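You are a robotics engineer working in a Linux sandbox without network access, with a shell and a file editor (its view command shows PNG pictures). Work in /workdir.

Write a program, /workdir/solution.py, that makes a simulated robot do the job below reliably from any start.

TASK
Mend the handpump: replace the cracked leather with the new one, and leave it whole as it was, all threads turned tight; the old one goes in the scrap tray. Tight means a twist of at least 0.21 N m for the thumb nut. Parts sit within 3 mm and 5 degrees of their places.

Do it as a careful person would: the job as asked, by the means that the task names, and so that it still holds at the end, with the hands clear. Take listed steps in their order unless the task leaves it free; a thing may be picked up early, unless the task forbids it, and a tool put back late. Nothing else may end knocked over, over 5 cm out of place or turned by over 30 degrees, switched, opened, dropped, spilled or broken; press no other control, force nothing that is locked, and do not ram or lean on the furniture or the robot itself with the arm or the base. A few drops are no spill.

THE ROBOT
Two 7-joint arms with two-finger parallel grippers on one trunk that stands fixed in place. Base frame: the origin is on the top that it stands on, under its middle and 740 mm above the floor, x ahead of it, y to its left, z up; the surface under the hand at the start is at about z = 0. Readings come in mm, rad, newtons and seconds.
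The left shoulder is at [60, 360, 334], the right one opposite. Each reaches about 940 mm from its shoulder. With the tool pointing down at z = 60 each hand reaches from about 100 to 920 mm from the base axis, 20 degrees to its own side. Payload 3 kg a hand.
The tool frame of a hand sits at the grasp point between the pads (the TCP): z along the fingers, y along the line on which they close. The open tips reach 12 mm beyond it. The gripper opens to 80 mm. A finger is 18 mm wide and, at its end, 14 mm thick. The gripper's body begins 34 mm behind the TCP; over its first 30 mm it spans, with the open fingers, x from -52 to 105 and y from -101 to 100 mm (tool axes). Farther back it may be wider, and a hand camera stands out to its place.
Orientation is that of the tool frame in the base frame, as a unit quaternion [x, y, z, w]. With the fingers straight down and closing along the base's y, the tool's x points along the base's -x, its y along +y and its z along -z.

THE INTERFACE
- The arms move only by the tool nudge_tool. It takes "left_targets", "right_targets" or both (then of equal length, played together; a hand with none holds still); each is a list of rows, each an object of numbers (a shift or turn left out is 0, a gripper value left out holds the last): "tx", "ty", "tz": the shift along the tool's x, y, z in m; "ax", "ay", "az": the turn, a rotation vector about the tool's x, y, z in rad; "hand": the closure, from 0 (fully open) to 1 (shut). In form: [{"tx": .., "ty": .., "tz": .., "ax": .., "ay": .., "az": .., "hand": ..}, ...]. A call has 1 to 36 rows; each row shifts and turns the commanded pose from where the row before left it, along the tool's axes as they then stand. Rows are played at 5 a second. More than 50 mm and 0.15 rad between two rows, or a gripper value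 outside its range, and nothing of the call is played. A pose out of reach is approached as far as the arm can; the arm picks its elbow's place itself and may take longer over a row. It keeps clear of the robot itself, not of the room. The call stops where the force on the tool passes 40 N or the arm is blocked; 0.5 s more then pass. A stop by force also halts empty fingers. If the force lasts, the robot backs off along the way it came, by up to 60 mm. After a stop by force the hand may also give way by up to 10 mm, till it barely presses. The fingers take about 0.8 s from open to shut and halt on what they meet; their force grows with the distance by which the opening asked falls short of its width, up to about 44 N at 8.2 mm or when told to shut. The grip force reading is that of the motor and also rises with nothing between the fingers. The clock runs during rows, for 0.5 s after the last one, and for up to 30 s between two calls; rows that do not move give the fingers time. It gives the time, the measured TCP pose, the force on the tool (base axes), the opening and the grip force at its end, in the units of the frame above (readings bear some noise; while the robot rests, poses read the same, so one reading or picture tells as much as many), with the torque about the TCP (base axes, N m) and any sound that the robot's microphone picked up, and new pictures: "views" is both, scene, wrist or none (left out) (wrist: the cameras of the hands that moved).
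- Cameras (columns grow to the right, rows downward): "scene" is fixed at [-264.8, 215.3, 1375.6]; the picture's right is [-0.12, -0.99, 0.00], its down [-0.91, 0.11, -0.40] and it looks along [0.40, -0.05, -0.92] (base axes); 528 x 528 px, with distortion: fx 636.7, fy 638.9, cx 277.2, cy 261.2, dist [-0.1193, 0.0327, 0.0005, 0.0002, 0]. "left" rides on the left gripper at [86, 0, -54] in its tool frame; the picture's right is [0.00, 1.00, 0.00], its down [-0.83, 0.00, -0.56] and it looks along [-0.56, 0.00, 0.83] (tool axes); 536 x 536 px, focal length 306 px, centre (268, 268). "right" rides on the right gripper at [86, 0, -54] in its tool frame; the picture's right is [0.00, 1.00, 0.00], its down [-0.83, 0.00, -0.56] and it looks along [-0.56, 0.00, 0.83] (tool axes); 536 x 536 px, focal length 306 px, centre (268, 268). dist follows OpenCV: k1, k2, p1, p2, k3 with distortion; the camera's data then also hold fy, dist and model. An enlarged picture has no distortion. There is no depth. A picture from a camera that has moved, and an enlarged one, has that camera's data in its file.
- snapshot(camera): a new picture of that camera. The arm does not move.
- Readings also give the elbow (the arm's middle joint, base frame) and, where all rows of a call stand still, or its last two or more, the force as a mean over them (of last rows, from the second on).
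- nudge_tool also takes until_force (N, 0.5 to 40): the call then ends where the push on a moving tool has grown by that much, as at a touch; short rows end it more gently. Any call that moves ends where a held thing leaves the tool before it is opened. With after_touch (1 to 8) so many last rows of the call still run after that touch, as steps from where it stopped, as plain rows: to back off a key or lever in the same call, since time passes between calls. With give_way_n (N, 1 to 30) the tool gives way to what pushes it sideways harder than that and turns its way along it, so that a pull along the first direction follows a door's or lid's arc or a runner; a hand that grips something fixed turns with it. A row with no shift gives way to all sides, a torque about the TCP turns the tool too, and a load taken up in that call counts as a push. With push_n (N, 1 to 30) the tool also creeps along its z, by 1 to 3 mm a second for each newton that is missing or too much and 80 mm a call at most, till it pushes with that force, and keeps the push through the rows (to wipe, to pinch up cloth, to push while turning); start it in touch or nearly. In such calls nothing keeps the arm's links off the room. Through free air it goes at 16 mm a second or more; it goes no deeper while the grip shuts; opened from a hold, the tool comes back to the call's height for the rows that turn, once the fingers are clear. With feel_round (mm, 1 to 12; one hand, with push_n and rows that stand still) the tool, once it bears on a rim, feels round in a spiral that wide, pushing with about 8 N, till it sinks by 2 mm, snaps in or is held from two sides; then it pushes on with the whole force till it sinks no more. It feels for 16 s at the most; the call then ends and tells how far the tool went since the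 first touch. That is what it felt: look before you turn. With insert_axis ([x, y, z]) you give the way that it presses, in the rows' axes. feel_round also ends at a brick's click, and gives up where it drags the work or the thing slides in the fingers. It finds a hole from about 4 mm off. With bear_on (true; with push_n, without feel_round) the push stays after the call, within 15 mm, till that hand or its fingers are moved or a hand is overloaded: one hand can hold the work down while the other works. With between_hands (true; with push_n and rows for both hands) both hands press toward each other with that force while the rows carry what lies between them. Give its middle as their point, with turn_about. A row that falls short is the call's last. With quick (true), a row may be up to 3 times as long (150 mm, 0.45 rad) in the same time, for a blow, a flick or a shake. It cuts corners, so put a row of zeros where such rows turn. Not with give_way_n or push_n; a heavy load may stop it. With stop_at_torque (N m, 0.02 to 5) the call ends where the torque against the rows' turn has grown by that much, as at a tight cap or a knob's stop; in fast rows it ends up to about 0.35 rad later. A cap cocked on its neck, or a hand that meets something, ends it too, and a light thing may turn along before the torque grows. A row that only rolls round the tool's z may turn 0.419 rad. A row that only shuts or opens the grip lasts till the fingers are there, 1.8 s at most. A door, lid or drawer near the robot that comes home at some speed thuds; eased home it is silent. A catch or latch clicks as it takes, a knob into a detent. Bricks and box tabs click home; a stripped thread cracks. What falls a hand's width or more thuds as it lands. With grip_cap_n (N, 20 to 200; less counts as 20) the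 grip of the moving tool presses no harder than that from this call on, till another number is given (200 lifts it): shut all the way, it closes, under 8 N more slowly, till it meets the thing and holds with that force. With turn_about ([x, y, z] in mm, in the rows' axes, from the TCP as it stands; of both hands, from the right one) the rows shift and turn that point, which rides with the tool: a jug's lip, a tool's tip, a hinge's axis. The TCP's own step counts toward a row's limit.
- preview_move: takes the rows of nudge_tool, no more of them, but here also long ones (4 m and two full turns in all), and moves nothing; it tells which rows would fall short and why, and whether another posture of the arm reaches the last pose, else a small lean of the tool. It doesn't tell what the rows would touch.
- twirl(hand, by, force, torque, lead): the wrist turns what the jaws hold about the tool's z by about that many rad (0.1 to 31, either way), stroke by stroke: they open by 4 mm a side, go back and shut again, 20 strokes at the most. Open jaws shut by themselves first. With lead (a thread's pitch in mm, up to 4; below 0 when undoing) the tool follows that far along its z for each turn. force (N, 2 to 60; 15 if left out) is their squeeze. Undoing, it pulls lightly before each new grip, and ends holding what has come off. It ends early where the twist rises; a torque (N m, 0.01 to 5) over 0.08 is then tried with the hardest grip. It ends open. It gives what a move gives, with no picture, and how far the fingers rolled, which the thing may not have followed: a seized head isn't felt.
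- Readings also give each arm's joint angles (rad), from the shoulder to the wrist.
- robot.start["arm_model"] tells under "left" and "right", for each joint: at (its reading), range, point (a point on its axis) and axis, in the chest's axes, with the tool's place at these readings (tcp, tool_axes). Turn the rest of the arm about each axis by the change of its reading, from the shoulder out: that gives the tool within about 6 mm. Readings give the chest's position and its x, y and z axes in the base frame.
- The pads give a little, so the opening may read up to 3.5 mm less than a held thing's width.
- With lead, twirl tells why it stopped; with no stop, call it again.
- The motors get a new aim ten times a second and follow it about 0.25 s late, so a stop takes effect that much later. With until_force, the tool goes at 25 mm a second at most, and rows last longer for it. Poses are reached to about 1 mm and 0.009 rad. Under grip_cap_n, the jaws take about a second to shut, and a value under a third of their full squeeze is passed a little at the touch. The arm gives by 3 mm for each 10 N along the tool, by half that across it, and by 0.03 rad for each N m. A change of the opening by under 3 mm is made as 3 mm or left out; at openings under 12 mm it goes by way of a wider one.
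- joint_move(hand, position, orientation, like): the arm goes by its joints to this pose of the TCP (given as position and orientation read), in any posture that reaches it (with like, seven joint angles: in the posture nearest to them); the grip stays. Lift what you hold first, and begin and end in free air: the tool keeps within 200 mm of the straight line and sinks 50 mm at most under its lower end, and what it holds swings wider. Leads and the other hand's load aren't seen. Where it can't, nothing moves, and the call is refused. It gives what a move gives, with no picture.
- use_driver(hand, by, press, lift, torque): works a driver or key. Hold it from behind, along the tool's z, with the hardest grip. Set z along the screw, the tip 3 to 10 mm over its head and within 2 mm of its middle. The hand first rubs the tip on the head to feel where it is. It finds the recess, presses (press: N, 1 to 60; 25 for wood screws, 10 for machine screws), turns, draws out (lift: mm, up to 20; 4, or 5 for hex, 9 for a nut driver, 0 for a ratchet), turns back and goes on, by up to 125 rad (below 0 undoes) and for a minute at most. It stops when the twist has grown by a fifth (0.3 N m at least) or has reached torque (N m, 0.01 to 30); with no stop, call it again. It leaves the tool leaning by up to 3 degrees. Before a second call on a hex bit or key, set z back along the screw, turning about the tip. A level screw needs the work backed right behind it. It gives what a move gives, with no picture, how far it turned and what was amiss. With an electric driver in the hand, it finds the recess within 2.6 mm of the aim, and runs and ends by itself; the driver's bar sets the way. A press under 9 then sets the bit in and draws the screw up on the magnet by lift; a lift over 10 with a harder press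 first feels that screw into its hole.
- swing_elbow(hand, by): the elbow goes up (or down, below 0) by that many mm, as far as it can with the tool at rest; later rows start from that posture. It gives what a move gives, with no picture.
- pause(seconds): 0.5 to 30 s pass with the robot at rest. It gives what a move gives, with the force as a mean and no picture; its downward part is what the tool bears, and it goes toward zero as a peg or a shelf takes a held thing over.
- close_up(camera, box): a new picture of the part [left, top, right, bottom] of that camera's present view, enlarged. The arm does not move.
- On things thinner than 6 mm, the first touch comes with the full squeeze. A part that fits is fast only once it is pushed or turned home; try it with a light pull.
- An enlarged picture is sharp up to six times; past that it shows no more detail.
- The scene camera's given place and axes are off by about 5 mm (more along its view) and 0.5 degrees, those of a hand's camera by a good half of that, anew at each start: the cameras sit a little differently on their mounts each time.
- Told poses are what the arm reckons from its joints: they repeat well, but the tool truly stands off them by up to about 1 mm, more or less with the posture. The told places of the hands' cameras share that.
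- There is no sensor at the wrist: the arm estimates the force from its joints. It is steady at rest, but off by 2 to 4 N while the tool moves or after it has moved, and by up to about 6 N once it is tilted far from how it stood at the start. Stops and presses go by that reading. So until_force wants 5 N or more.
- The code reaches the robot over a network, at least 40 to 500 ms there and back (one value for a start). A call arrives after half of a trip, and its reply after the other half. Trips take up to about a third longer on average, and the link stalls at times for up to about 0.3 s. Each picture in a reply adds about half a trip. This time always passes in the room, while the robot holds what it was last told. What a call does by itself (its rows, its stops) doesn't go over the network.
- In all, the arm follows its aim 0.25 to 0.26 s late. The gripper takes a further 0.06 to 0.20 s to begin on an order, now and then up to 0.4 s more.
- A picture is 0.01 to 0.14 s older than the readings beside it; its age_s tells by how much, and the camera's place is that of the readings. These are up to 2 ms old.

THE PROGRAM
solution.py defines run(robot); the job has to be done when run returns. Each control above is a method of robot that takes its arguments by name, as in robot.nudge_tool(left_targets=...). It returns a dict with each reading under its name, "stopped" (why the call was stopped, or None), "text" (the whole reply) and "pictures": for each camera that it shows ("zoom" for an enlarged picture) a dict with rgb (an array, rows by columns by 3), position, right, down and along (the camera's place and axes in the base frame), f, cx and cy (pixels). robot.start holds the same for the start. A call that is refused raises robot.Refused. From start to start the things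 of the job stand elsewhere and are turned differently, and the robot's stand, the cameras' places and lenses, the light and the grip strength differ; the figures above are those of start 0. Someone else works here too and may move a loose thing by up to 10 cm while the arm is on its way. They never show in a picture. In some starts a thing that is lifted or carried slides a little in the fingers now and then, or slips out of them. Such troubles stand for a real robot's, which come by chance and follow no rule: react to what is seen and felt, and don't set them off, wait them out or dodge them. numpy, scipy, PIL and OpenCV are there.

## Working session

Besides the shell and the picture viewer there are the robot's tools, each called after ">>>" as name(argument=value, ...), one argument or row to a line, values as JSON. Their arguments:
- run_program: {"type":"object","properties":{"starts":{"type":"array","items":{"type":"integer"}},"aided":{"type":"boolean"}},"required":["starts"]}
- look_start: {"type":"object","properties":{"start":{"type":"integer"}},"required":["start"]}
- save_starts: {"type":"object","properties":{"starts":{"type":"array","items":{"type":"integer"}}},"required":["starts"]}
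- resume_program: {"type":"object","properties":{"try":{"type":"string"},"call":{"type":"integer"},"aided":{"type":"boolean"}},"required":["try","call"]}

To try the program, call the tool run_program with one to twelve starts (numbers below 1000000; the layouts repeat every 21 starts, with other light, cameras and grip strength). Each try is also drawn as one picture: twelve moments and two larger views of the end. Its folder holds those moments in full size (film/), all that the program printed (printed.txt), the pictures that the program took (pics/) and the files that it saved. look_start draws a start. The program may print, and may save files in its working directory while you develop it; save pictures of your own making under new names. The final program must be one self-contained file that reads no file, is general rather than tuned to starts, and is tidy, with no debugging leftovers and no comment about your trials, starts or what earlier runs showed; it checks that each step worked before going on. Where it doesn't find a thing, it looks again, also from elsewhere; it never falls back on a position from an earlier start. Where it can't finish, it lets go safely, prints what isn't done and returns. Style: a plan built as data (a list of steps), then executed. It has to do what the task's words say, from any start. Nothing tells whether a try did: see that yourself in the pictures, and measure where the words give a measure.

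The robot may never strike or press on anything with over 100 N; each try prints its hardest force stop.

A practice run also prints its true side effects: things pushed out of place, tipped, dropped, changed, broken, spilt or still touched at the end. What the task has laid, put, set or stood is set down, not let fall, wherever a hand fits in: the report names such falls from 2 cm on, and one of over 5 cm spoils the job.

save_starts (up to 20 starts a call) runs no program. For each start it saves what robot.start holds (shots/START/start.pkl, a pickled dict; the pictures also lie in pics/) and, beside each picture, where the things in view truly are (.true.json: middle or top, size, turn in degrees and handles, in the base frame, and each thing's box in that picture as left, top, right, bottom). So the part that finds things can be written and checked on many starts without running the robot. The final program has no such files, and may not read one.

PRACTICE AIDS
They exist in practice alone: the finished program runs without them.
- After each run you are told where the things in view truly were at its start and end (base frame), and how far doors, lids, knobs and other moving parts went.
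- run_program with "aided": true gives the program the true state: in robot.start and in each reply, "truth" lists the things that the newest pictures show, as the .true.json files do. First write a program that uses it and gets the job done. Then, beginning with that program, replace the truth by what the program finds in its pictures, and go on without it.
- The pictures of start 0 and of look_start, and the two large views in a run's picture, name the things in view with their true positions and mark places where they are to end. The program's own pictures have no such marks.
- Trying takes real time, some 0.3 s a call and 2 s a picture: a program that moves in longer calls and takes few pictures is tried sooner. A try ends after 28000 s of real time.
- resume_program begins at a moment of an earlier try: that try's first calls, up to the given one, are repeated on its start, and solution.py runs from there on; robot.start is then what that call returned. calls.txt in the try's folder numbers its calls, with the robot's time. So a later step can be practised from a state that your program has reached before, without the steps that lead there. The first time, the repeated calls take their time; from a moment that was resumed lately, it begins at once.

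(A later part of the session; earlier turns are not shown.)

```bash
cd /workdir; ls; wc -l src/*; cat src/a_*.py src/b_*.py src/c_*.py
```

```text
dev
pics
runs
shots
solution.py
src
start0
  185 src/a_geometry.py
   74 src/b_edges.py
  165 src/c_vision.py
  193 src/d_things.py
  340 src/e_arms.py
  142 src/f_routes.py
  216 src/g_scene.py
  429 src/h_job.py
 1744 total
"""Mend the handpump.

Both thumb nuts are undone and laid on the bench, the pump is lifted off, the cracked leather goes
to the scrap tray and the new one onto the studs; then the pump and the nuts go back and the nuts
are turned tight.  Lengths are in mm and angles in degrees, except joint angles (rad).

A pose is a 4 x 4 matrix.  A stance is a pose of the tool whose jaws close level, written as
(x, y, z, azimuth, lean): the tool's x points to the azimuth, and the wrist leans that way.
"""
import itertools
from collections import namedtuple

import cv2
import numpy as np
from scipy.spatial.transform import Rotation

UP = np.array([0., 0., 1.])
SIDES = ('left', 'right')
RANDOM = np.random.default_rng(0)


class Trouble(Exception):
    """An attempt did not work out."""


# ---------------------------------------------------------------------------------------- geometry

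def unit(v):
    return np.asarray(v, float) / np.linalg.norm(v, axis=-1, keepdims=True)


def wrap(angle):
    return (angle + 180.) % 360. - 180.


def heading(angle):
    return np.array([np.cos(np.radians(angle)), np.sin(np.radians(angle)), 0.])


def turn(axis, angle):
    return Rotation.from_euler(axis, angle, degrees=True).as_matrix()


def pose(place=(0, 0, 0), axes=np.eye(3)):
    T = np.eye(4)
    T[:3, :3], T[:3, 3] = axes, place
    return T


def level(x, y, z, yaw=0.):
    return pose((x, y, z), turn('z', yaw))


def inverse(T):
    return pose(-T[:3, :3].T @ T[:3, 3], T[:3, :3].T)


def apply(T, points):
    return np.asarray(points, float) @ T[:3, :3].T + T[:3, 3]


def riding(poses, points):
    """Where points lie that ride with each of many poses."""
    return points[..., :3] @ poses[:, :3, :3].transpose(0, 2, 1) + poses[:, None, :3, 3]


def nudged(T, changes):
    """A pose shifted along, and turned about, its own axes; one pose for each row of changes."""
    steps = np.tile(np.eye(4), (len(changes), 1, 1))
    steps[:, :3, :3], steps[:, :3, 3] = Rotation.from_rotvec(changes[:, 3:], degrees=True).as_matrix(), changes[:, :3]
    return T @ steps


def yaw_of(T):
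    return np.degrees(np.arctan2(T[1, 0], T[0, 0]))


def tilt_of(T):
    return np.degrees(np.arccos(np.clip(T[2, 2], -1, 1)))


def apart(A, B):
    """Distance and angle between two poses."""
    angle = Rotation.from_matrix(A[:3, :3].T @ B[:3, :3]).magnitude()
    return np.linalg.norm(A[:3, 3] - B[:3, 3]), np.degrees(angle)


def stance(place, azimuth, lean):
    return np.array([*place, azimuth, lean], float)


def tool_pose(s):
    """The pose of a stance, or the poses of many."""
    (ca, cl), (sa, sl) = np.cos(np.radians(s.T[3:])), np.sin(np.radians(s.T[3:]))
    zero = 0 * ca
    return np.array([[ca * cl, sa * cl, -sl, zero], [sa, -ca, zero, zero],
                     [-ca * sl, -sa * sl, -cl, zero], [*s.T[:3], zero + 1]]).T


def stance_of(T, near=0.):
    azimuth = near + wrap(np.degrees(np.arctan2(T[0, 1], -T[1, 1])) - near)
    return stance(T[:3, 3], azimuth, np.degrees(np.arctan2(-T[:3, 2] @ heading(azimuth), -T[2, 2])))


def shifted(s, by):
    return s + np.r_[by, 0., 0.]


def raised(s, height):
    return shifted(s, height * UP)


def swung(s, angle):
    return s + [0., 0., 0., angle, 0.]


def backed(s, distance):
    return shifted(s, -distance * tool_pose(s)[:3, 2])


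def between(a, b, step, swing):
    """The stances after a up to b, at most `step` and `swing` apart; a and b may be many."""
    count = max(np.linalg.norm((b - a)[..., :3], axis=-1).max() / step,
                np.linalg.norm((b - a)[..., 3:], axis=-1).max() / swing)
    return np.linspace(a, b, max(1, int(np.ceil(count - 1e-6))) + 1)[1:]


# A solid is a rectangle with round corners, drawn out along its z and swollen on all sides.
Solid = namedtuple('Solid', 'pose half corner swell')


def block(low, high, corner=0., axes=np.eye(3)):
    low, high = np.array(low, float), np.array(high, float)
    return Solid(pose((low + high) / 2, axes), (high - low) / 2, corner, 0.)


def post(x, y, radius, low, high):
    return block((x - radius, y - radius, low), (x + radius, y + radius, high), radius)


def rod(a, b, radius):
    a, b = np.array(a, float), np.array(b, float)
    axes = Rotation.align_vectors([unit(b - a)], [UP])[0].as_matrix()
    return Solid(pose((a + b) / 2, axes), np.array([radius, radius, np.linalg.norm(b - a) / 2]), radius, 0.)


def ball(centre, radius):
    return Solid(pose(centre), np.zeros(3), 0., radius)


def placed(T, solids, swell=0.):
    return [Solid(T @ s.pose, s.half, s.corner, s.swell + swell) for s in solids]


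class Solids:
    """Distances from many points to the nearest of many solids."""

    def __init__(self, solids):
        poses = np.array([s.pose for s in solids], np.float32)
        self.axes = poses[:, :3, :3].transpose(1, 2, 0).reshape(3, -1)
        self.shift = np.einsum('ki,kij->jk', poses[:, :3, 3], poses[:, :3, :3]).reshape(-1)
        self.corner = np.array([s.corner for s in solids], np.float32)
        self.swell = np.array([s.swell for s in solids], np.float32)
        self.core = np.array([s.half - [s.corner, s.corner, 0] for s in solids], np.float32).T

    def distance(self, points):
        local = points.reshape(-1, 3).astype(np.float32) @ self.axes - self.shift
        out = np.maximum(np.abs(local).reshape(len(local), 3, -1) - self.core, 0) ** 2
        side = np.maximum(np.sqrt(out[:, 0] + out[:, 1]) - self.corner, 0)
        return (np.sqrt(side ** 2 + out[:, 2]) - self.swell).min(1).reshape(points.shape[:-1])

    def hide(self, points, eye):
        """Which points lie behind a solid, seen from `eye`."""
        reach = np.linalg.norm(eye - points, axis=1)
        rays, gone = unit(eye - points), np.ones(len(points))
        hidden = np.zeros(len(points), bool)
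        for _ in range(48):
            going = np.flatnonzero(~hidden & (gone < reach - 4))
            if not len(going):
                break
            free = self.distance(points[going] + gone[going, None] * rays[going])
            hidden[going] = free <= 0
            gone[going] += np.maximum(free, 1.5 + gone[going] / 30)
        return hidden


# ------------------------------------------------------------------------------ edges of the things

# An edge is a table of rows: point, tangent, outward direction, tone.  The tone says how the
# channels of a picture change on the way out, and how much any change at all counts.
DARK, LIGHT, WARM, BRASS, RED, ANY = range(6)
TONES = np.array([[6, 0, 0, 0], [-6, 0, 0, 0], [0, -3, -15, .25], [0, 0, -14, .5], [0, -9, 13, .15], [0, 0, 0, 1.]])
ANY_TONE = np.array([5., 14., 14.])


def edge_rows(points, tangents, outward, tone):
    points = np.asarray(points, float)
    return np.c_[points, np.broadcast_to(tangents, points.shape), np.broadcast_to(outward, points.shape),
                 np.full(len(points), tone)]


def segment(a, b, outward, tone, count=8):
    return edge_rows(np.linspace(a, b, count), unit(np.subtract(b, a)), unit(outward), tone)


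def circle(x, y, radius, count, start=0., end=360.):
    """An outline: points and outward normals in the plane z = 0."""
    normals = np.array([heading(a) for a in start + (np.arange(count) + .5) * (end - start) / count])
    return [x, y, 0] + radius * normals, normals


def hull(discs, spacing):
    """The outline of a belt laid anticlockwise round discs (x, y, radius)."""
    def bearing(a, b):
        return np.degrees(np.arctan2(b[1] - a[1], b[0] - a[0]) - np.arccos((a[2] - b[2]) / np.hypot(b[0] - a[0], b[1] - a[1])))
    parts = []
    for before, a, b in zip(np.roll(discs, 1, 0), discs, np.roll(discs, -1, 0)):
        end = bearing(a, b)
        sweep = (end - bearing(before, a)) % 360
        parts.append(circle(*a, max(1, int(np.radians(sweep) * a[2] / spacing * 1.5)), end - sweep, end))
        ends = [[d[0], d[1], 0] + d[2] * heading(end) for d in (a, b)]
        line = np.linspace(*ends, int(np.linalg.norm(ends[1] - ends[0]) / spacing) + 2)[1:-1]
        parts.append((line, np.broadcast_to(heading(end), line.shape)))
    return tuple(np.concatenate(p) for p in zip(*parts))


def rectangle(x, y, corner, spacing):
    return hull([(i * (x - corner), j * (y - corner), corner) for i, j in ((1, 1), (-1, 1), (-1, -1), (1, -1))], spacing)


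def rim(outline, z, tone, way=1.):
    """An outline at the top (way 1) or the bottom (way -1) of a thing, or round a level face (way 0)."""
    points, normals = outline
    return edge_rows(points + z * UP, np.cross(UP, normals), unit(normals + way * UP), tone)


def hole(x, radius, z, tone):
    points, normals = circle(x, 0, radius, 14)
    return rim((points, -normals), z, tone, 0.)


def silhouette(outline, low, high, eye, tone, ends=(True, True)):
    """The rims that bound an upright prism as seen from `eye`."""
    near = ((eye - outline[0]) * outline[1]).sum(1) > 0
    bottom, top = rim(outline, low, tone, -1.), rim(outline, high, tone)
    return np.r_[bottom[(near if eye[2] > low else ~near) & ends[0]], top[(~near if eye[2] > high else near) & ends[1]]]


def flanks(a, b, radius, eye, tone, count=6):
    """The two straight outlines of a cylinder from a to b."""
    a, b = np.array(a, float), np.array(b, float)
    axis = unit(b - a)
    sight = eye - a - ((eye - a) @ axis) * axis
    k = radius / max(np.linalg.norm(sight), radius)
    if k > .8:
        return np.zeros((0, 10))
    normals = [k * unit(sight) + s * np.sqrt(1 - k * k) * np.cross(axis, unit(sight)) for s in (1, -1)]
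    return np.concatenate([segment(a + radius * n, b + radius * n, n, tone, count) for n in normals])


# ------------------------------------------------------------------------------------------ vision

def bilinear(image, uv):
    uv = (uv - .5).astype(np.float32)
    return cv2.remap(image, uv[..., 0], uv[..., 1], cv2.INTER_LINEAR, borderMode=cv2.BORDER_REPLICATE)


def told_camera(picture):
    axes = np.array([picture['right'], picture['down'], picture['along']], float).T
    return pose(picture['position'], Rotation.from_matrix(axes).as_matrix())


class View:
    """A picture with its camera; the channels are log brightness, redness and yellowness."""

    def __init__(self, picture, camera, screens=()):
        self.camera, self.eye, self.screens = camera, camera[:3, 3], list(screens)
        self.f, self.centre = picture['f'], np.array([picture['cx'], picture['cy']])
        self.size = np.array(picture['rgb'].shape[1::-1])
        r, g, b = cv2.split(cv2.GaussianBlur(picture['rgb'].astype(np.float32), (0, 0), .8))
        total = r + g + b + 30
        self.channels = np.dstack([np.log(total), (r - g) / total, (g - b) / total])

    def project(self, points):
        local = (points - self.eye) @ self.camera[:3, :3]
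        return self.centre + self.f * local[..., :2] / np.maximum(local[..., 2:], 1.)

    def inside(self, uv, border=3.):
        return ((uv > border) & (uv < self.size - border)).all(-1)

    def sees(self, points, solids):
        seen = self.inside(self.project(points))
        if self.screens + solids:
            seen[seen] = ~Solids(self.screens + solids).hide(points[seen], self.eye)
        return seen

    def from_above(self, corner, step):
        """The homography from the cells of a level grid to this picture."""
        lens = np.array([[self.f, 0, self.centre[0] - .5], [0, self.f, self.centre[1] - .5], [0, 0, 1]])
        return lens @ self.camera[:3, :3].T @ np.c_[[step, 0, 0], [0, step, 0], corner - self.eye]


class Probe:
    """The edges of a thing near the pose T that one view should show."""

    def __init__(self, view, kind, T, others):
        rows = kind.edges(apply(inverse(T), view.eye))
        rows = rows[view.sees(apply(T, rows[:, :3] + 2.5 * rows[:, 6:9]), placed(T, kind.solids) + others)]
        self.view, self.rows, self.tones = view, rows, TONES[rows[:, 9].astype(int)]
        self.pixels = view.f / np.linalg.norm(apply(T, rows[:, :3]) - view.eye, axis=1)

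    def lines(self, poses):
        """For each pose: where the edges lie in the picture, and the directions along them and out of the thing."""
        uv, ahead, outside = (self.view.project(riding(poses, self.rows[:, :3] + .2 * shift))
                              for shift in (0., self.rows[:, 3:6], self.rows[:, 6:9]))
        along = unit(ahead - uv + 1e-9)
        across = along[..., ::-1] * [1, -1]
        return uv, along, across * np.sign(((outside - uv) * across).sum(-1, keepdims=True))

    def strength(self, rise):
        signed = (rise * self.tones[:, :3]).sum(-1)
        return np.maximum(signed + self.tones[:, 3] * np.linalg.norm(rise * ANY_TONE, axis=-1), 0)

    def contrast(self, poses, margin):
        """For each pose: how well the colours change across the edges, within a margin on either side."""
        reach = np.maximum(margin * self.pixels, 1.5)[:, None]
        image = cv2.blur(self.view.channels, (int(np.median(reach) / 2) * 2 + 1,) * 2)
        scores = []
        for batch in np.array_split(poses, 1 + len(poses) // 2000):
            uv, _, across = self.lines(batch)
            rise = bilinear(image, uv + reach * across) - bilinear(image, uv - reach * across)
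            scores.append((np.tanh(self.strength(rise) / 2) * self.view.inside(uv)).sum(1))
        return np.concatenate(scores)

    def misses(self, T, window):
        """Per edge point: how many pixels it lies off the nearest edge, how the pose moves it, and its weight."""
        tolerance = 1.2 + window * self.pixels
        (uv, *moved), (along, *_), (across, *_) = self.lines(nudged(T, .05 * np.eye(7, 6, -1)))
        offsets = .5 * np.arange(-int(2 * tolerance.max()) - 7, int(2 * tolerance.max()) + 8)
        line = uv + offsets[:, None, None] * across
        profile = sum(bilinear(self.view.channels, line + k * along) for k in (-2, -1, 0, 1, 2)) / 5
        strength = self.strength(profile[6:] - profile[:-6]) * self.view.inside(line[3:-3], 1)
        low, mid, high, offsets = strength[:-2], strength[1:-1], strength[2:], offsets[4:-4]
        nearness = np.maximum(1 - (offsets[:, None] / tolerance) ** 2, 0)
        merit = ((mid >= low) & (mid > high) & (mid > .35)) * mid * nearness
        pick = merit.argmax(0), np.arange(len(uv))
        bend = np.minimum(low[pick] - 2 * mid[pick] + high[pick], -1e-6)
        miss = offsets[pick[0]] + .25 * np.clip((low[pick] - high[pick]) / bend, -1, 1)
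        weight = (merit[pick] > 0) * np.tanh(mid[pick]) * (nearness[pick] / np.hypot(.6, .25 * self.pixels)) ** 2
        return miss, ((moved - uv) * across).sum(2).T / .05, weight


def capture(probes, T, spans):
    """The pose within +-spans whose edges fall best on those in the pictures, by ever finer sampling."""
    radius = np.linalg.norm(probes[0].rows[:, :3], axis=1).mean()
    per_mm = np.repeat([1., np.degrees(1 / radius)], 3)
    margin = np.clip((spans / per_mm).max() / 2.5, 1.5, min(radius / 9, 6.))
    count = np.clip(3 * np.prod(np.maximum(2 * spans / per_mm / margin, 1)), 400, 8000)
    changes = RANDOM.uniform(-spans, spans, (int(count), 6))
    while True:
        scores = sum(probe.contrast(nudged(T, changes), margin) for probe in probes)
        best = changes[np.argsort(-scores)[:20]]
        if margin < 1:
            return nudged(T, best)[0]
        changes = np.clip(np.repeat(best, 20, 0) + RANDOM.normal(0, margin / 2 * per_mm, (400, 6)), -spans, spans)
        margin *= .65


class Fit(namedtuple('Fit', 'pose found missed')):
    """A pose, with the numbers of edge points that the pictures bore out and did not."""

    @property
    def share(self):
        return self.found / max(self.found + self.missed, 1)

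    @property
    def evidence(self):
        return self.found - self.missed


def fit(views, kind, guess, spans, slack, others=()):
    """Refine a pose by the thing's edges.

    `spans` is how far to search and `slack` how far the pose may be expected to stray, both as
    three shifts and three turns in the thing's axes.
    """
    def probes_at(T):
        probes = [probe for probe in (Probe(view, kind, T, list(others)) for view in views) if len(probe.rows)]
        return probes if sum(len(probe.rows) for probe in probes) >= 12 else []
    T, probes, slack = guess, probes_at(guess), np.array(slack, float)
    if probes and any(spans):
        T = capture(probes, T, np.array(spans, float))
        probes = probes_at(T)
    if not probes:
        return Fit(guess, 0, 0)
    for window in (1.2, 1.2, .8, .6, .4, .4, .3, .3):
        miss, moves, weight = (np.concatenate(part) for part in zip(*(probe.misses(T, window) for probe in probes)))
        stray = inverse(guess) @ T
        stray = np.r_[stray[:3, 3], Rotation.from_matrix(stray[:3, :3]).as_rotvec(degrees=True)]
        normal = moves.T @ (moves * weight[:, None]) + np.diag(slack ** -2)
        T = nudged(T, np.linalg.solve(normal, moves.T @ (weight * miss) - stray / slack ** 2)[None])[0]
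    return Fit(T, int(np.sum(weight > 0)), int(np.sum(weight == 0)))


def search(views, kind, low, high, z, step=5.):
    """Poses of an upright thing between two corners of the bench, the likeliest first."""
    shape = tuple(int(n) + 1 for n in (np.subtract(high, low) / step))
    rows = kind.edges(1e6 * UP)
    rows = rows[np.linspace(0, len(rows) - 1, min(len(rows), 44)).astype(int)]
    outward = rows[:, 6:9] * [kind.margin, kind.margin, 0] / np.sqrt(.5)
    yaws = np.arange(0, kind.period, 7.5)
    score = np.zeros((len(yaws), shape[1], shape[0]), np.float32)
    for view, tone in itertools.product(views, set(rows[:, 9])):
        image = cv2.GaussianBlur(view.channels @ TONES[int(tone), :3].astype(np.float32), (0, 0), 1.)
        for (k, yaw), i in itertools.product(enumerate(yaws), np.flatnonzero(rows[:, 9] == tone)):
            outer, inner = (cv2.warpPerspective(image, view.from_above(apply(level(*low, z, yaw), p), step), shape,
                                                flags=cv2.WARP_INVERSE_MAP | cv2.INTER_NEAREST, borderValue=np.nan)
                            for p in (rows[i, :3] + outward[i], rows[i, :3] - outward[i]))
            rise = np.clip(outer - inner, -1, 1.25) - .25
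            np.add(score[k], rise, out=score[k], where=np.isfinite(rise))
    best = score.max(0)
    rows_, columns = np.nonzero((best == cv2.dilate(best, np.ones((9, 9)))) & (best > .15 * len(rows)))
    return [level(low[0] + step * c, low[1] + step * r, z, yaws[score[:, r, c].argmax()])
            for r, c in sorted(zip(rows_, columns), key=lambda cell: -best[cell])]
```

```bash
cd /workdir; cat src/d_*.py src/e_*.py
```

```text
# -------------------------------------------------------------------------------------- the things

# Each thing has its origin under its middle.  The x of the base, the pump and the leathers runs
# from stud to stud; their y points to the pump's lever and to the hinge of the leather's flap.
STUDS = (-62., 62.)
LEATHER_SEAT, PUMP_SEAT, NUT_SEAT, STUD_TOP, TRAY_FLOOR = 70., 74., 79., 95., 4.
THREAD = 7.5
PLATE = hull([(62, 0, 15.5), (0, 0, 30), (-62, 0, 15.5), (0, 0, 30)], 6.)
FLANGE = hull([(61.9, 0, 15.1), (0, 0, 30.2), (-61.9, 0, 15.1), (0, 0, 30.2)], 4.5)
BOARD = rectangle(100, 60, 2., 10.)
TRAY_RIM = rectangle(100, 55, 9., 10.)
SHEET = pose((0, -29, 132), turn('x', -27))

# solids: what it fills; balls: the same for a carried thing; period: the turn that leaves its
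# outline the same; margin: how far on either side of an edge the coarse search compares colours.
Kind = namedtuple('Kind', 'edges solids balls period margin', defaults=((), (), 180., 6.))


def about(kind, pivot):
    """The same kind of thing with its origin at `pivot`."""
    back = inverse(pivot)

    def edges(eye):
        rows = kind.edges(apply(pivot, eye))
        return np.c_[apply(back, rows[:, :3]), rows[:, 3:6] @ pivot[:3, :3], rows[:, 6:9] @ pivot[:3, :3], rows[:, 9]]
    return Kind(edges, placed(back, kind.solids))


def narrowing(width):
    """The share by which all of a leather narrows between jaws that hold its knob at this width."""
    return max(0., 1 - width / 21.1)


def squashed(leather, width):
    """A leather as it looks in jaws that close along y."""
    scale = np.array([1, 1 - narrowing(width), 1])

    def edges(eye):
        rows = leather.edges(eye / scale)
        return edge_rows(rows[:, :3] * scale, rows[:, 3:6], rows[:, 6:9], ANY)
    return Kind(edges, leather.solids[-1:])


def lying(tilt):
    """The pose of a nut that is tipped over by an angle, with its head over the origin."""
    axes = turn('y', tilt)
    return pose((-14 * axes[0, 2], 0, -(np.array([(8.3, 0, 0), (14, 0, 7), (14, 0, 21)]) @ axes[2]).min()), axes)


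def footing(T):
    """The level pose under a nut that lies at T."""
    return T @ inverse(lying(tilt_of(T)))


def plate_solids(low, high):
    flank = [Solid(level(i * 28.9, j * 8.2, (low + high) / 2, -i * j * 13.5), np.array([31, 14, (high - low) / 2]), 0., 0.)
             for i in (1, -1) for j in (1, -1)]
    return flank + [block((-77.5, -15.5, low), (77.5, 15.5, high), 15.5), post(0, 0, 30, low, high)]


def base_edges(eye):
    bolts = [silhouette(circle(i * 88, j * 47.5, 4.6, 8), 24, 28, eye, DARK) for i in (1, -1) for j in (1, -1)]
    studs = [flanks((x, 0, 81), (x, 0, 92), 4., eye, ANY) for x in STUDS]
    return np.concatenate([silhouette(BOARD, 0, 22, eye, WARM), *bolts, *studs])


def pump_edges(eye):
    holes = [hole(x, 4.4, 5, ANY) for x in STUDS]
    return np.concatenate([silhouette(FLANGE, 0, 5.1, eye, BRASS), *holes,
                           silhouette(circle(0, 0, 26.2, 24), 105.5, 116.6, eye, BRASS),
                           flanks((0, 0, 15), (0, 0, 90), 22.1, eye, BRASS, 10),
                           flanks((0, 0, 145), (0, 48, 149.6), 3.9, eye, ANY),
                           flanks((0, 56, 150.3), (0, 97, 154.3), 7.6, eye, ANY),
                           flanks((0, -30, 88.4), (0, -62, 89.7), 7.6, eye, BRASS)])


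def leather_edges(tone):
    def edges(eye):
        holes = [hole(x, 5., 4, ANY) for x in STUDS]
        return np.concatenate([silhouette(PLATE, 0, 4, eye, tone), *holes,
                               silhouette(circle(0, 0, 11., 16), 4, 21, eye, ANY, (False, True))])
    return edges


def hinge_side(view, T):
    """Above 0 if a leather's flap has its hinge toward y: the dark cut is then on the other side."""
    darkness = []
    for middle in (90, 270):
        points, normals = circle(0, 0, 19.7, 12, middle - 24, middle + 24)
        line = apply(T, points[:, None] + np.linspace(-4, 4, 33)[:, None] * normals[:, None] + 4 * UP)
        seen = view.sees(line[:, 16] + UP, placed(T, LEATHER_SOLIDS))
        profile = bilinear(view.channels[..., 0].copy(), view.project(line))[seen]
        darkness.append(np.median(np.median(profile, 1) - profile.min(1)) if seen.sum() > 3 else .2)
    return darkness[1] - darkness[0]


def nut_edges(eye):
    head, collar = circle(0, 0, 14.1, 28), circle(0, 0, 8.3, 18)
    rows = [silhouette(head, 7, 21, eye, DARK), flanks((0, 0, 9), (0, 0, 19), 14.4, eye, DARK, 5),
            silhouette(collar, 0, 7, eye, ANY, (True, False)), flanks((0, 0, 1.5), (0, 0, 5.5), 8.3, eye, ANY, 3)]
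    if not 0 < eye[2] < 21:
        (points, normals), z = (head, 21) if eye[2] > 0 else (collar, 0)
        near = ((eye - points) * normals).sum(1) > 0
        rows += [rim((points[near], normals[near]), z, ANY, 0.), hole(0, 4.2, z, ANY)]
    return np.concatenate(rows)


def tray_edges(eye):
    return silhouette(TRAY_RIM, 0, 32, eye, RED)


def leaflet_edges(_):
    """Three sides of the sheet, and the outlines of three boards that are printed on it."""
    lines = [(LIGHT, (-210, 149), (-210, -149), (210, -149), (210, 149)),
             (DARK, (77, -52), (77, -124), (192, -124), (192, -52), (77, -52)),
             (DARK, (-192, 53), (-106, 22), (-71, 50)), (DARK, (-44, -114), (18, -135), (43, -113))]
    rows = []
    for tone, *corners in lines:
        corners = apply(SHEET, [(x, 0, z) for x, z in corners])
        for a, b in zip(corners, corners[1:]):
            rows.append(segment(a, b, np.cross(SHEET[:3, 1], b - a), tone, int(np.linalg.norm(b - a) / 12) + 3)[1:-1])
    return np.concatenate(rows)


def finger_edges(width):
    def edges(_):
        rows = []
        for s in (1, -1):
            def at(x, y, z):
                return x, s * (width / 2 + y), z
            rows += [segment(at(9, 2.5, 8.3), at(9, 8, 8.3), (1, 0, 1), ANY),
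                     segment(at(-9, 2, -6.15), at(-9, 8, -6.15), (-1, 0, -1), ANY),
                     segment(at(9, 9, 6.5), at(9, 9, -4.5), (0, s, 0), DARK, 12),
                     segment(at(6, 8.3, -6.3), at(-7, 8.3, -6.3), (0, s, 0), DARK, 12),
                     segment(at(9, 14.15, 6.5), at(9, 14.15, -4.5), (0, s, 0), ANY)]
        return np.concatenate(rows)
    return edges


def hand_solids(width):
    """What of a hand stands in its own camera's way."""
    half = width / 2
    pads = [block((-9.5, s * (half + 7) - 7.7, -7), (9.5, s * (half + 7) + 7.7, 9)) for s in (1, -1)]
    fingers = [rod((0, s * (half + 11), -6), (0, s * (half + 34), -40), 12.5) for s in (1, -1)]
    return pads + fingers + [block((-22, -100, -90), (20, 100, -36))]


PLATE_BALLS = [(x, 0, 6, r) for x, r in ((-62, 18), (-35, 24), (0, 31), (35, 24), (62, 18))]
LEATHER_SOLIDS = plate_solids(0, 4) + [post(0, 0, 11, 4, 22)]

BASE = Kind(base_edges, [block((-100, -60, 0), (100, 60, 22.5)), post(0, 0, 36, 22, 34), post(0, 0, 25, 24, 62),
                         *plate_solids(60, 70), *[post(x, 0, 4, 70, STUD_TOP) for x in STUDS]], margin=8.)
PUMP = Kind(pump_edges,
            plate_solids(0, 5) + [post(0, 0, 22.5, 5, 105), post(0, 0, 26.3, 104, 117), post(0, 0, 18, 117, 124),
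                                  block((-5, -8, 115), (5, 24, 148)), rod((0, -8, 144), (0, 54, 150), 4.),
                                  rod((0, 52, 150), (0, 101, 155), 8.), rod((0, 0, 89), (0, -74, 90), 8.),
                                  rod((0, -66, 90), (0, -73, 60), 8.5)],
            PLATE_BALLS + [(0, 0, z, 29) for z in (35, 70, 105)] + [(0, y, 140 + .15 * y, 16) for y in (0, 30, 60, 90)]
            + [(0, -45, 86, 14), (0, -70, 76, 20)], 360.)
NEW_LEATHER = Kind(leather_edges(WARM), LEATHER_SOLIDS, PLATE_BALLS)
OLD_LEATHER = Kind(leather_edges(DARK), LEATHER_SOLIDS, PLATE_BALLS)
NUT = Kind(nut_edges, [post(0, 0, 8.3, 0, 7), post(0, 0, 14, 7, 21)], [(0, 0, 11, 18)], 1., 5.)
ASSEMBLY = [BASE, about(PUMP, level(0, 0, -PUMP_SEAT)), *[about(NUT, level(x, 0, -NUT_SEAT)) for x in STUDS]]
HANDPUMP = Kind(lambda eye: np.concatenate([part.edges(eye) for part in ASSEMBLY]),
                [s for part in ASSEMBLY for s in part.solids], period=360., margin=7.)
TRAY = Kind(tray_edges, [block((-100, -55, 0), (100, 55, TRAY_FLOOR), 9.)]
            + [block((-95, s * 53.5 - 1.5, 0), (95, s * 53.5 + 1.5, 32)) for s in (1, -1)]
            + [block((s * 98.5 - 1.5, -50, 0), (s * 98.5 + 1.5, 50, 32)) for s in (1, -1)], margin=8.)
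LEAFLET = Kind(leaflet_edges, [*placed(SHEET, [block((-210, 1, -149), (210, 4, 149))]), block((-210, -25, 0), (210, 97, 130))],
               period=360., margin=9.)

BENCH = block((-2000, -2000, -500), (2000, 2000, 0))
WALLS = [block((595, -2000, 0), (1500, 2000, 2000)), block((-2000, -1500, 0), (2000, -545, 2000))]
MAST = [post(0, 0, 46, 0, 85), block((-100, -26, 84), (74, 26, 110)), rod((-8, 0, 100), (-190, 0, 860), 20),
        block((-260, -110, 800), (-50, 110, 1000))]


def foot_solids(y):
    return [block((-95, y - 97, 0), (134, y + 97, 25), 45), block((-85, y - 80, 0), (128, y + 80, 90), 55),
            post(60, y, 62, 0, 300)]


def mast_fence(leeway):
    """About the room round the mast that the robot keeps its elbows out of."""
    return [rod((-56, 0, 300), (-190, 0, 860), 45. - 2 * leeway)]


def foot_fence(y, leeway):
    """About the room round an arm's foot that the robot keeps its hands out of."""
    *blocks, pillar = foot_solids(y)
    return placed(np.eye(4), blocks, 18. - leeway) + [pillar, post(60, y, 67, 0, 180)._replace(swell=30. - leeway)]


# ---------------------------------------------------------------------------------------- the arms

HAND_BALLS = np.array([(x, y, -46, 14) for x in (-10, 12) for y in np.linspace(-89, 89, 11)]
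                      + [(0, y, z, 28) for y in np.linspace(-77, 77, 6) for z in (-62, -80)]
                      + [(x, y, z, 10) for x in (-44, -30) for y in (-10, 10) for z in (-50, -64)]
                      + [(0, 0, -95, 38), (0, 0, -130, 53), (60, 0, -127, 33), (55, 0, -82, 18)]
                      + [(88, y, -54, 23) for y in (-6, 6)], float)
# The postures in which an arm overlooks the bench, and in which it is out of the other's way.
LOOKOUT = np.array([.15, -.66, -.13, 2.31, .26, 1.99, .03])
PARKED = np.array([0., -.66, 0., 1.72, 0., 2.15, 0.])
LINK_MARGIN, JOINT_MARGIN, FARTHEST_BACK = 8., .06, -1.35


def finger_balls(width):
    finger = (3, 7, 6, 7), (-3, 7, 6, 7), (0, 9, -3, 10), (0, 13, -13, 11), (0, 22, -27, 13)
    return np.array([(x, s * (width / 2 + y), z, r) for s in (1, -1) for x, y, z, r in finger])


class Chain:
    """The kinematics of one arm for many postures at once, with balls that cover its links."""

    def __init__(self, start, side):
        model, chest = start['arm_model'][side], np.array(start['chest position'])
        self.home = np.array(model['at'])
        self.low, self.high = np.array(model['range']).T
        self.low[1] = max(self.low[1], FARTHEST_BACK)
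        self.points, self.axes = np.array(model['point']) + chest, unit(model['axis'])
        self.tool = pose(model['tcp'] + chest, Rotation.from_matrix(np.array(model['tool_axes']).T).as_matrix())
        self.cross = np.array([np.cross(np.eye(3), a) for a in self.axes])
        shoulder, _, _, elbow, wrist, _, flange = self.points
        upper, down = unit(self.points[2] - shoulder), self.tool[:3, 2]
        fore = self.axes[4] * np.sign(self.axes[4] @ (wrist - elbow))
        aside = self.axes[5] * (1 if side == 'right' else -1)
        flange = flange + down * ((wrist - flange) @ down)
        balls = [(0, shoulder + k * self.axes[1], 58) for k in (-70, 0, 70)]
        balls += [(link, shoulder + k * upper, 60) for link, k in ((1, 110), (1, 170), (2, 220), (2, 265))]
        balls += [(2, elbow + k * self.axes[3], 57) for k in (-55, 0, 55)]
        balls += [(3, wrist - k * fore, 58) for k in (320, 280, 230)]
        balls += [(4, wrist - k * fore + off * aside, r) for k, off, r in
                  ((185, 40, 48), (140, 75, 34), (100, 82, 34), (55, 82, 40), (0, 80, 50), (0, 35, 50))]
        balls += [(5, wrist - 5 * aside, 50), (5, (wrist + flange) / 2, 48)]
        balls += [(5, flange + k * down, 48) for k in (-35, 0, 35)]
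        self.link, self.centres, self.radii = (np.array(part) for part in zip(*balls))

    def links(self, Q):
        change = (np.atleast_2d(Q) - self.home)[..., None, None]
        own = np.eye(3) + np.sin(change) * self.cross + (1 - np.cos(change)) * (self.cross @ self.cross)
        turns, shifts = [np.tile(np.eye(3), (len(own), 1, 1))], [np.zeros((len(own), 3))]
        for i in range(7):
            turns.append(turns[-1] @ own[:, i])
            shifts.append(shifts[-1] + (turns[-2] - turns[-1]) @ self.points[i])
        return np.stack(turns[1:], 1), np.stack(shifts[1:], 1)

    def shape(self, Q):
        """The poses of the tool and the centres of the links' balls."""
        turns, shifts = self.links(Q)
        last = np.tile(np.eye(4), (len(turns), 1, 1))
        last[:, :3, :3], last[:, :3, 3] = turns[:, 6], shifts[:, 6]
        return last @ self.tool, np.einsum('nbij,bj->nbi', turns[:, self.link], self.centres) + shifts[:, self.link]

    def solve(self, Q, T, rounds):
        """The least changes of the postures Q that reach the poses T, and which of them arrive."""
        for done in range(rounds + 1):
            turns, shifts = self.links(Q)
            place = turns[:, 6] @ self.tool[:3, 3] + shifts[:, 6]
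            twist = T[..., :3, :3] @ (turns[:, 6] @ self.tool[:3, :3]).transpose(0, 2, 1)
            error = np.c_[(T[..., :3, 3] - place) / 250, Rotation.from_matrix(twist).as_rotvec()]
            if done == rounds:
                return Q, np.linalg.norm(error, axis=1) < 2e-3
            axes = np.einsum('nkij,kj->nki', turns, self.axes)
            levers = place[:, None] - np.einsum('nkij,kj->nki', turns, self.points) - shifts
            columns = np.concatenate([np.cross(axes, levers) / 250, axes], 2)
            step = (columns @ np.linalg.solve(columns.transpose(0, 2, 1) @ columns + 1e-4 * np.eye(6), error[..., None]))[..., 0]
            step /= np.maximum(1, 2 * np.abs(step).max(1, keepdims=True))
            Q = np.clip(Q + step, self.low + (rounds > 5) * .2, self.high - (rounds > 5) * .2)

    def solids(self, q):
        (tool,), (centres,) = self.shape(q)
        hand = placed(tool, [block((-55, -102, -150), (110, 102, 12), 40.)])
        return hand + [ball(c, r) for c, r in zip(centres, self.radii)]


class Room:
    """What one arm, with its jaws at some opening, has to keep clear of."""

    def __init__(self, chain, solids, opening, leeway):
        self.chain = chain
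        self.solids, self.foot = Solids(solids), Solids(foot_fence(chain.points[0, 1], leeway))
        self.hand = np.r_[HAND_BALLS, finger_balls(opening)]
        self.pads = self.hand[:, 2] > -5

    def hand_gaps(self, T):
        gaps = self.solids.distance(riding(T, self.hand)) - self.hand[:, 3]
        return np.c_[gaps[:, self.pads].min(1), gaps[:, ~self.pads].min(1)]

    def hand_fits(self, stances):
        return self.hand_gaps(tool_pose(stances)).min(1) > 0

    def gaps(self, Q, load=None):
        """Per posture, the clearances of pads, hand, links, own foot, own body, each joint and the load's balls."""
        chain = self.chain
        T, centres = chain.shape(Q)
        near, moving, far = chain.link <= 1, chain.link >= 1, chain.link >= 4
        outer = np.concatenate([centres[:, far], riding(T, self.hand)], 1), np.r_[chain.radii[far], self.hand[:, 3]]
        gaps = [*self.hand_gaps(T).T, self.solids.distance(centres[:, moving]) - chain.radii[moving] - LINK_MARGIN,
                self.foot.distance(outer[0]) - outer[1],
                np.linalg.norm(outer[0][:, :, None] - centres[:, None, near], axis=3) - outer[1][:, None] - chain.radii[near],
                *(100 * (np.minimum(Q - chain.low, chain.high - Q) - JOINT_MARGIN)).T]
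        if load is not None:
            spots = riding(T, load)
            gaps += [np.minimum(self.solids.distance(spots), self.foot.distance(spots) + 12) - load[..., 3],
                     np.linalg.norm(spots[:, :, None] - centres[:, None], axis=3) - load[..., 3:] - chain.radii]
        return np.array([g.reshape(len(T), -1).min(1) for g in gaps]).T

    def gap(self, Q, load=None):
        """The least clearance in each posture; the pads have to come close to things, so theirs counts fourfold."""
        gaps = self.gaps(Q, load)
        return np.minimum(4 * gaps[:, 0], gaps[:, 1:].min(1))

    def freest(self, Q):
        return Q[np.minimum(self.gaps(Q).min(1), 60).argmax()]

    def postures(self, stances, tries):
        """Clear postures that reach the stances, and the index of the stance of each."""
        index = np.repeat(np.arange(len(stances)), tries)
        seeds = RANDOM.uniform(self.chain.low, self.chain.high, (len(index), 7))
        seeds[::2, :6] = LOOKOUT[:6] + RANDOM.normal(0, .6, seeds[::2, :6].shape)
        Q, arrived = self.chain.solve(seeds, tool_pose(stances[index]), 24)
        if arrived.any():
            arrived[arrived] = self.gap(Q[arrived]) > 0
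        return Q[arrived], index[arrived]

    def follow(self, Q, ways, loads=None):
        """Track each way from its posture as the arm would: the last postures and the least clearances."""
        Q, gap = Q.copy(), np.full(len(Q), 50.)
        for leg in range(ways.shape[1] - 1):
            for stances in between(ways[:, leg], ways[:, leg + 1], 25., 10.) if len(Q) else ():
                live = np.flatnonzero(gap > 0)
                if len(live):
                    after, arrived = self.chain.solve(Q[live], tool_pose(stances[live]), 3)
                    smooth = arrived & (np.abs(after - Q[live]).max(1) < .4)
                    room = self.gap(after, None if loads is None else loads[live])
                    Q[live], gap[live] = after, np.where(smooth, np.minimum(gap[live], room), -1.)
        return Q, gap

    def path(self, start, goal):
        """Postures from start to goal, between which the arm can go by its joints."""
        ends = np.array([start, goal])
        least, wanted = self.gaps(ends) - 1.5, np.array([1, 1, 1.3, .7, .7] + 7 * [.8])

        def line(a, b):
            return np.linspace(a, b, 2 + int(np.abs(b - a).max() / .02))[1:]

        def clear(Q):
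            away = np.abs(Q[:, None] - ends).max(2, keepdims=True)
            return (self.gaps(Q) >= np.minimum((least + 2 * margin * wanted * away).min(1), margin * wanted)).all(1)

        def grow(tree, towards):
            branch = min(tree, key=lambda nodes: np.linalg.norm(nodes[-1] - towards))
            whole = line(branch[-1], towards)
            for Q in np.array_split(whole, 1 + len(whole) // 15):
                free = clear(Q).cumprod().sum()
                if free > 3 or free == len(Q):
                    branch = branch + [Q[-1 if free == len(Q) else free - 3]]
                    tree.append(branch)
                if free < len(Q):
                    return branch, False
            return branch, True

        trees = [[start]], [[goal]]
        for count, margin in enumerate(np.linspace(32., 8., 1200)):
            tree = trees[count % 2]
            centres = start + RANDOM.random() * (goal - start), PARKED, *[tree[i][-1] for i in RANDOM.integers(len(tree), size=3)]
            samples = centres[count % 5] + RANDOM.normal(0, RANDOM.uniform(.1, .6), (12, 7))
            grown, _ = grow(tree, self.freest(samples) if count else goal)
            joined, met = grow(trees[1 - count % 2], grown[-1])
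            if met:
                nodes = (grown + joined[::-1])[::-1 if count % 2 else 1]
                kept = [0]
                while kept[-1] < len(nodes) - 1:
                    kept.append(next((j for j in range(len(nodes) - 1, kept[-1] + 1, -1)
                                      if clear(line(nodes[kept[-1]], nodes[j])).all()), kept[-1] + 1))
                return [nodes[i] for i in kept]
        raise Trouble('there is no clear path for the arm')


class Arm:
    """One arm with its camera.  `aim` is the commanded pose, from which the rows of a move count,
    and `shunned` holds the stances at which something went wrong."""

    def __init__(self, robot, side):
        self.robot, self.side, self.reading = robot, side, robot.start
        self.chain = Chain(robot.start, side)
        self.aim, self.stance, self.shunned = self.pose, stance_of(self.pose), []
        self.mount = inverse(self.pose) @ told_camera(robot.start['pictures'][side])

    def read(self, name):
        return np.array(self.reading[f'{self.side}_{name}'], float)

    @property
    def pose(self):
        return pose(self.read('position'), Rotation.from_quat(self.read('orientation')).as_matrix())

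    @property
    def joints(self):
        return self.read('joint angles')

    @property
    def width(self):
        return float(self.read('gripper_width'))

    def dislike(self, stances):
        """An extra cost for stances like the shunned ones."""
        off = stances[..., None, :] - np.reshape(self.shunned, (-1, 5))
        off[..., 3] = wrap(off[..., 3])
        return 3 * np.exp(-((off / [40, 40, 40, 25, 25]) ** 2).sum(-1)).sum(-1)

    def forget_aim(self):
        self.aim, self.stance = self.pose, stance_of(self.pose, self.stance[3])

    def ask(self, control, **arguments):
        try:
            return getattr(self.robot, control)(**arguments)
        except self.robot.Refused as why:
            raise Trouble(f'{control} was refused: {why}') from None

    def pause(self, seconds=.5):
        self.reading = self.ask('pause', seconds=seconds)

    def rows(self, way, step, swing):
        """The rows for a way: stances to pass, and numbers, which are openings of the jaws.

        The robot keeps four decimals of a row, so each row makes up for the rounding of the last.
        """
        rows, aim, at = [], self.aim, self.stance
        for item in way:
            if np.isscalar(item):
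                rows.append({'hand': float(np.clip(1 - item / 80, 0, 1))})
                continue
            for at in between(at, item, step, swing):
                change = inverse(aim) @ tool_pose(at)
                values = np.r_[change[:3, 3] / 1000, Rotation.from_matrix(change[:3, :3]).as_rotvec()].round(4)
                aim = aim @ pose(1000 * values[:3], Rotation.from_rotvec(values[3:]).as_matrix())
                rows.append(dict(zip(('tx', 'ty', 'tz', 'ax', 'ay', 'az'), values.tolist())))
        return rows, aim, at

    def move(self, way, step=25., swing=8., **options):
        """Follow a way; tells why the arm stopped short of its end, if it did."""
        rows, self.aim, self.stance = self.rows(way, step, swing)
        for first in range(0, len(rows), 36):
            self.reading = self.ask('nudge_tool', **{f'{self.side}_targets': rows[first:first + 36]}, **options)
            why = self.reading['stopped'] or ('out of reach' in self.reading['text'] and 'out of reach')
            if why:
                self.forget_aim()
                return why
        return None

    def go(self, way, **options):
        why = self.move(way, **options)
        if why:
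            raise Trouble(f'the {self.side} arm stopped: {why}')

    def feel(self, target, force, step=2.):
        """Go straight and slowly towards a stance; tells whether something was met on the way."""
        line, aimed = unit((target - self.stance)[:3]), target
        why = self.move([target], step=step, until_force=force)
        if why and 'was asked' not in why:
            raise Trouble(f'the {self.side} arm stopped: {why}')
        if why:
            self.stance = shifted(aimed, line * (line @ (self.pose[:3, 3] - aimed[:3])))
            self.aim = tool_pose(self.stance)
        return bool(why)

    def lower(self, target, depth=5.):
        """Feel down to a stance and a little beyond; tells how far above it something bore the hand."""
        for force in (8., 13.):
            if not self.feel(raised(target, -depth), force) or self.pose[2, 3] < target[2] + 3:
                break
        return self.pose[2, 3] - target[2]

    def reaches(self, way):
        rows = self.rows(way, 200., 30.)[0][:36]
        return 'every row is in reach' in self.ask('preview_move', **{f'{self.side}_targets': rows})['text']

    def travel(self, path):
        """Go by the joints through postures, in hops short enough to be made as they are planned.

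        Tells whether the tool arrived; the robot may decline a hop, or end it in a posture of its own.
        """
        planned = path[0]
        for a, b in zip(path, path[1:]):
            tools = self.chain.shape(np.linspace(a, b, 20))[0]
            length = np.linalg.norm(np.diff(tools[:, :3, 3], axis=0), axis=1).sum()
            for q in np.linspace(a, b, 2 + int(max(length / 280, np.abs(b - a).max() / 1.3)))[1:]:
                if np.abs(self.joints - planned).max() > .12:
                    return False
                T, planned = self.chain.shape(q)[0][0], q
                try:
                    self.reading = self.ask('joint_move', hand=self.side, position=T[:3, 3].tolist(), like=q.tolist(),
                                            orientation=Rotation.from_matrix(T[:3, :3]).as_quat().tolist())
                except Trouble:
                    return False
                self.aim, self.stance = T, stance_of(T)
                if self.reading['stopped']:
                    self.forget_aim()
                    raise Trouble(f"the {self.side} arm stopped: {self.reading['stopped']}")
        return True

    def look(self, centre=None, radius=0.):
        """A view of all that the camera sees, or an enlarged one of a ball; None if that is out of sight."""
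        if centre is None:
            picture = self.ask('snapshot', camera=self.side)['pictures'][self.side]
        else:
            whole = self.robot.start['pictures'][self.side]
            x, y, depth = apply(inverse(self.pose @ self.mount), centre)
            size = whole['rgb'].shape[0]
            middle = np.array([whole['cx'], whole['cy']]) + whole['f'] * np.array([x, y]) / max(depth, 1.)
            if middle.min() < 0 or middle.max() > size:
                return None
            half = int(np.clip(whole['f'] * radius * np.linalg.norm([x, y, depth]) / depth ** 2, size / 12, size / 2))
            corner = np.clip(middle - half, 0, size - 2 * half).astype(int)
            picture = self.ask('close_up', camera=self.side, box=[*corner.tolist(), *(corner + 2 * half).tolist()])['pictures']['zoom']
        return View(picture, self.pose @ self.mount, placed(self.pose, hand_solids(self.width)))

    def calibrate(self):
        """Find how the camera truly sits, from where it sees the open fingers."""
        self.go([80., 80.])
        view = self.look()
        view.screens = []
        found = fit([view], Kind(finger_edges(80.)), self.pose, (10, 10, 10, 0, 0, 0), (3, 3, 3, .3, .3, .3))
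        if found.share < .7:
            raise Trouble(f'the {self.side} camera does not see its fingers')
        self.mount = inverse(found.pose) @ view.camera

    def true_camera(self, seen, true):
        """Turn the camera about the TCP, so that it sees a far point where that truly is."""
        seen, true = apply(inverse(self.pose), [seen, true])
        self.mount = pose(axes=Rotation.align_vectors([true], [seen])[0].as_matrix()) @ self.mount
```

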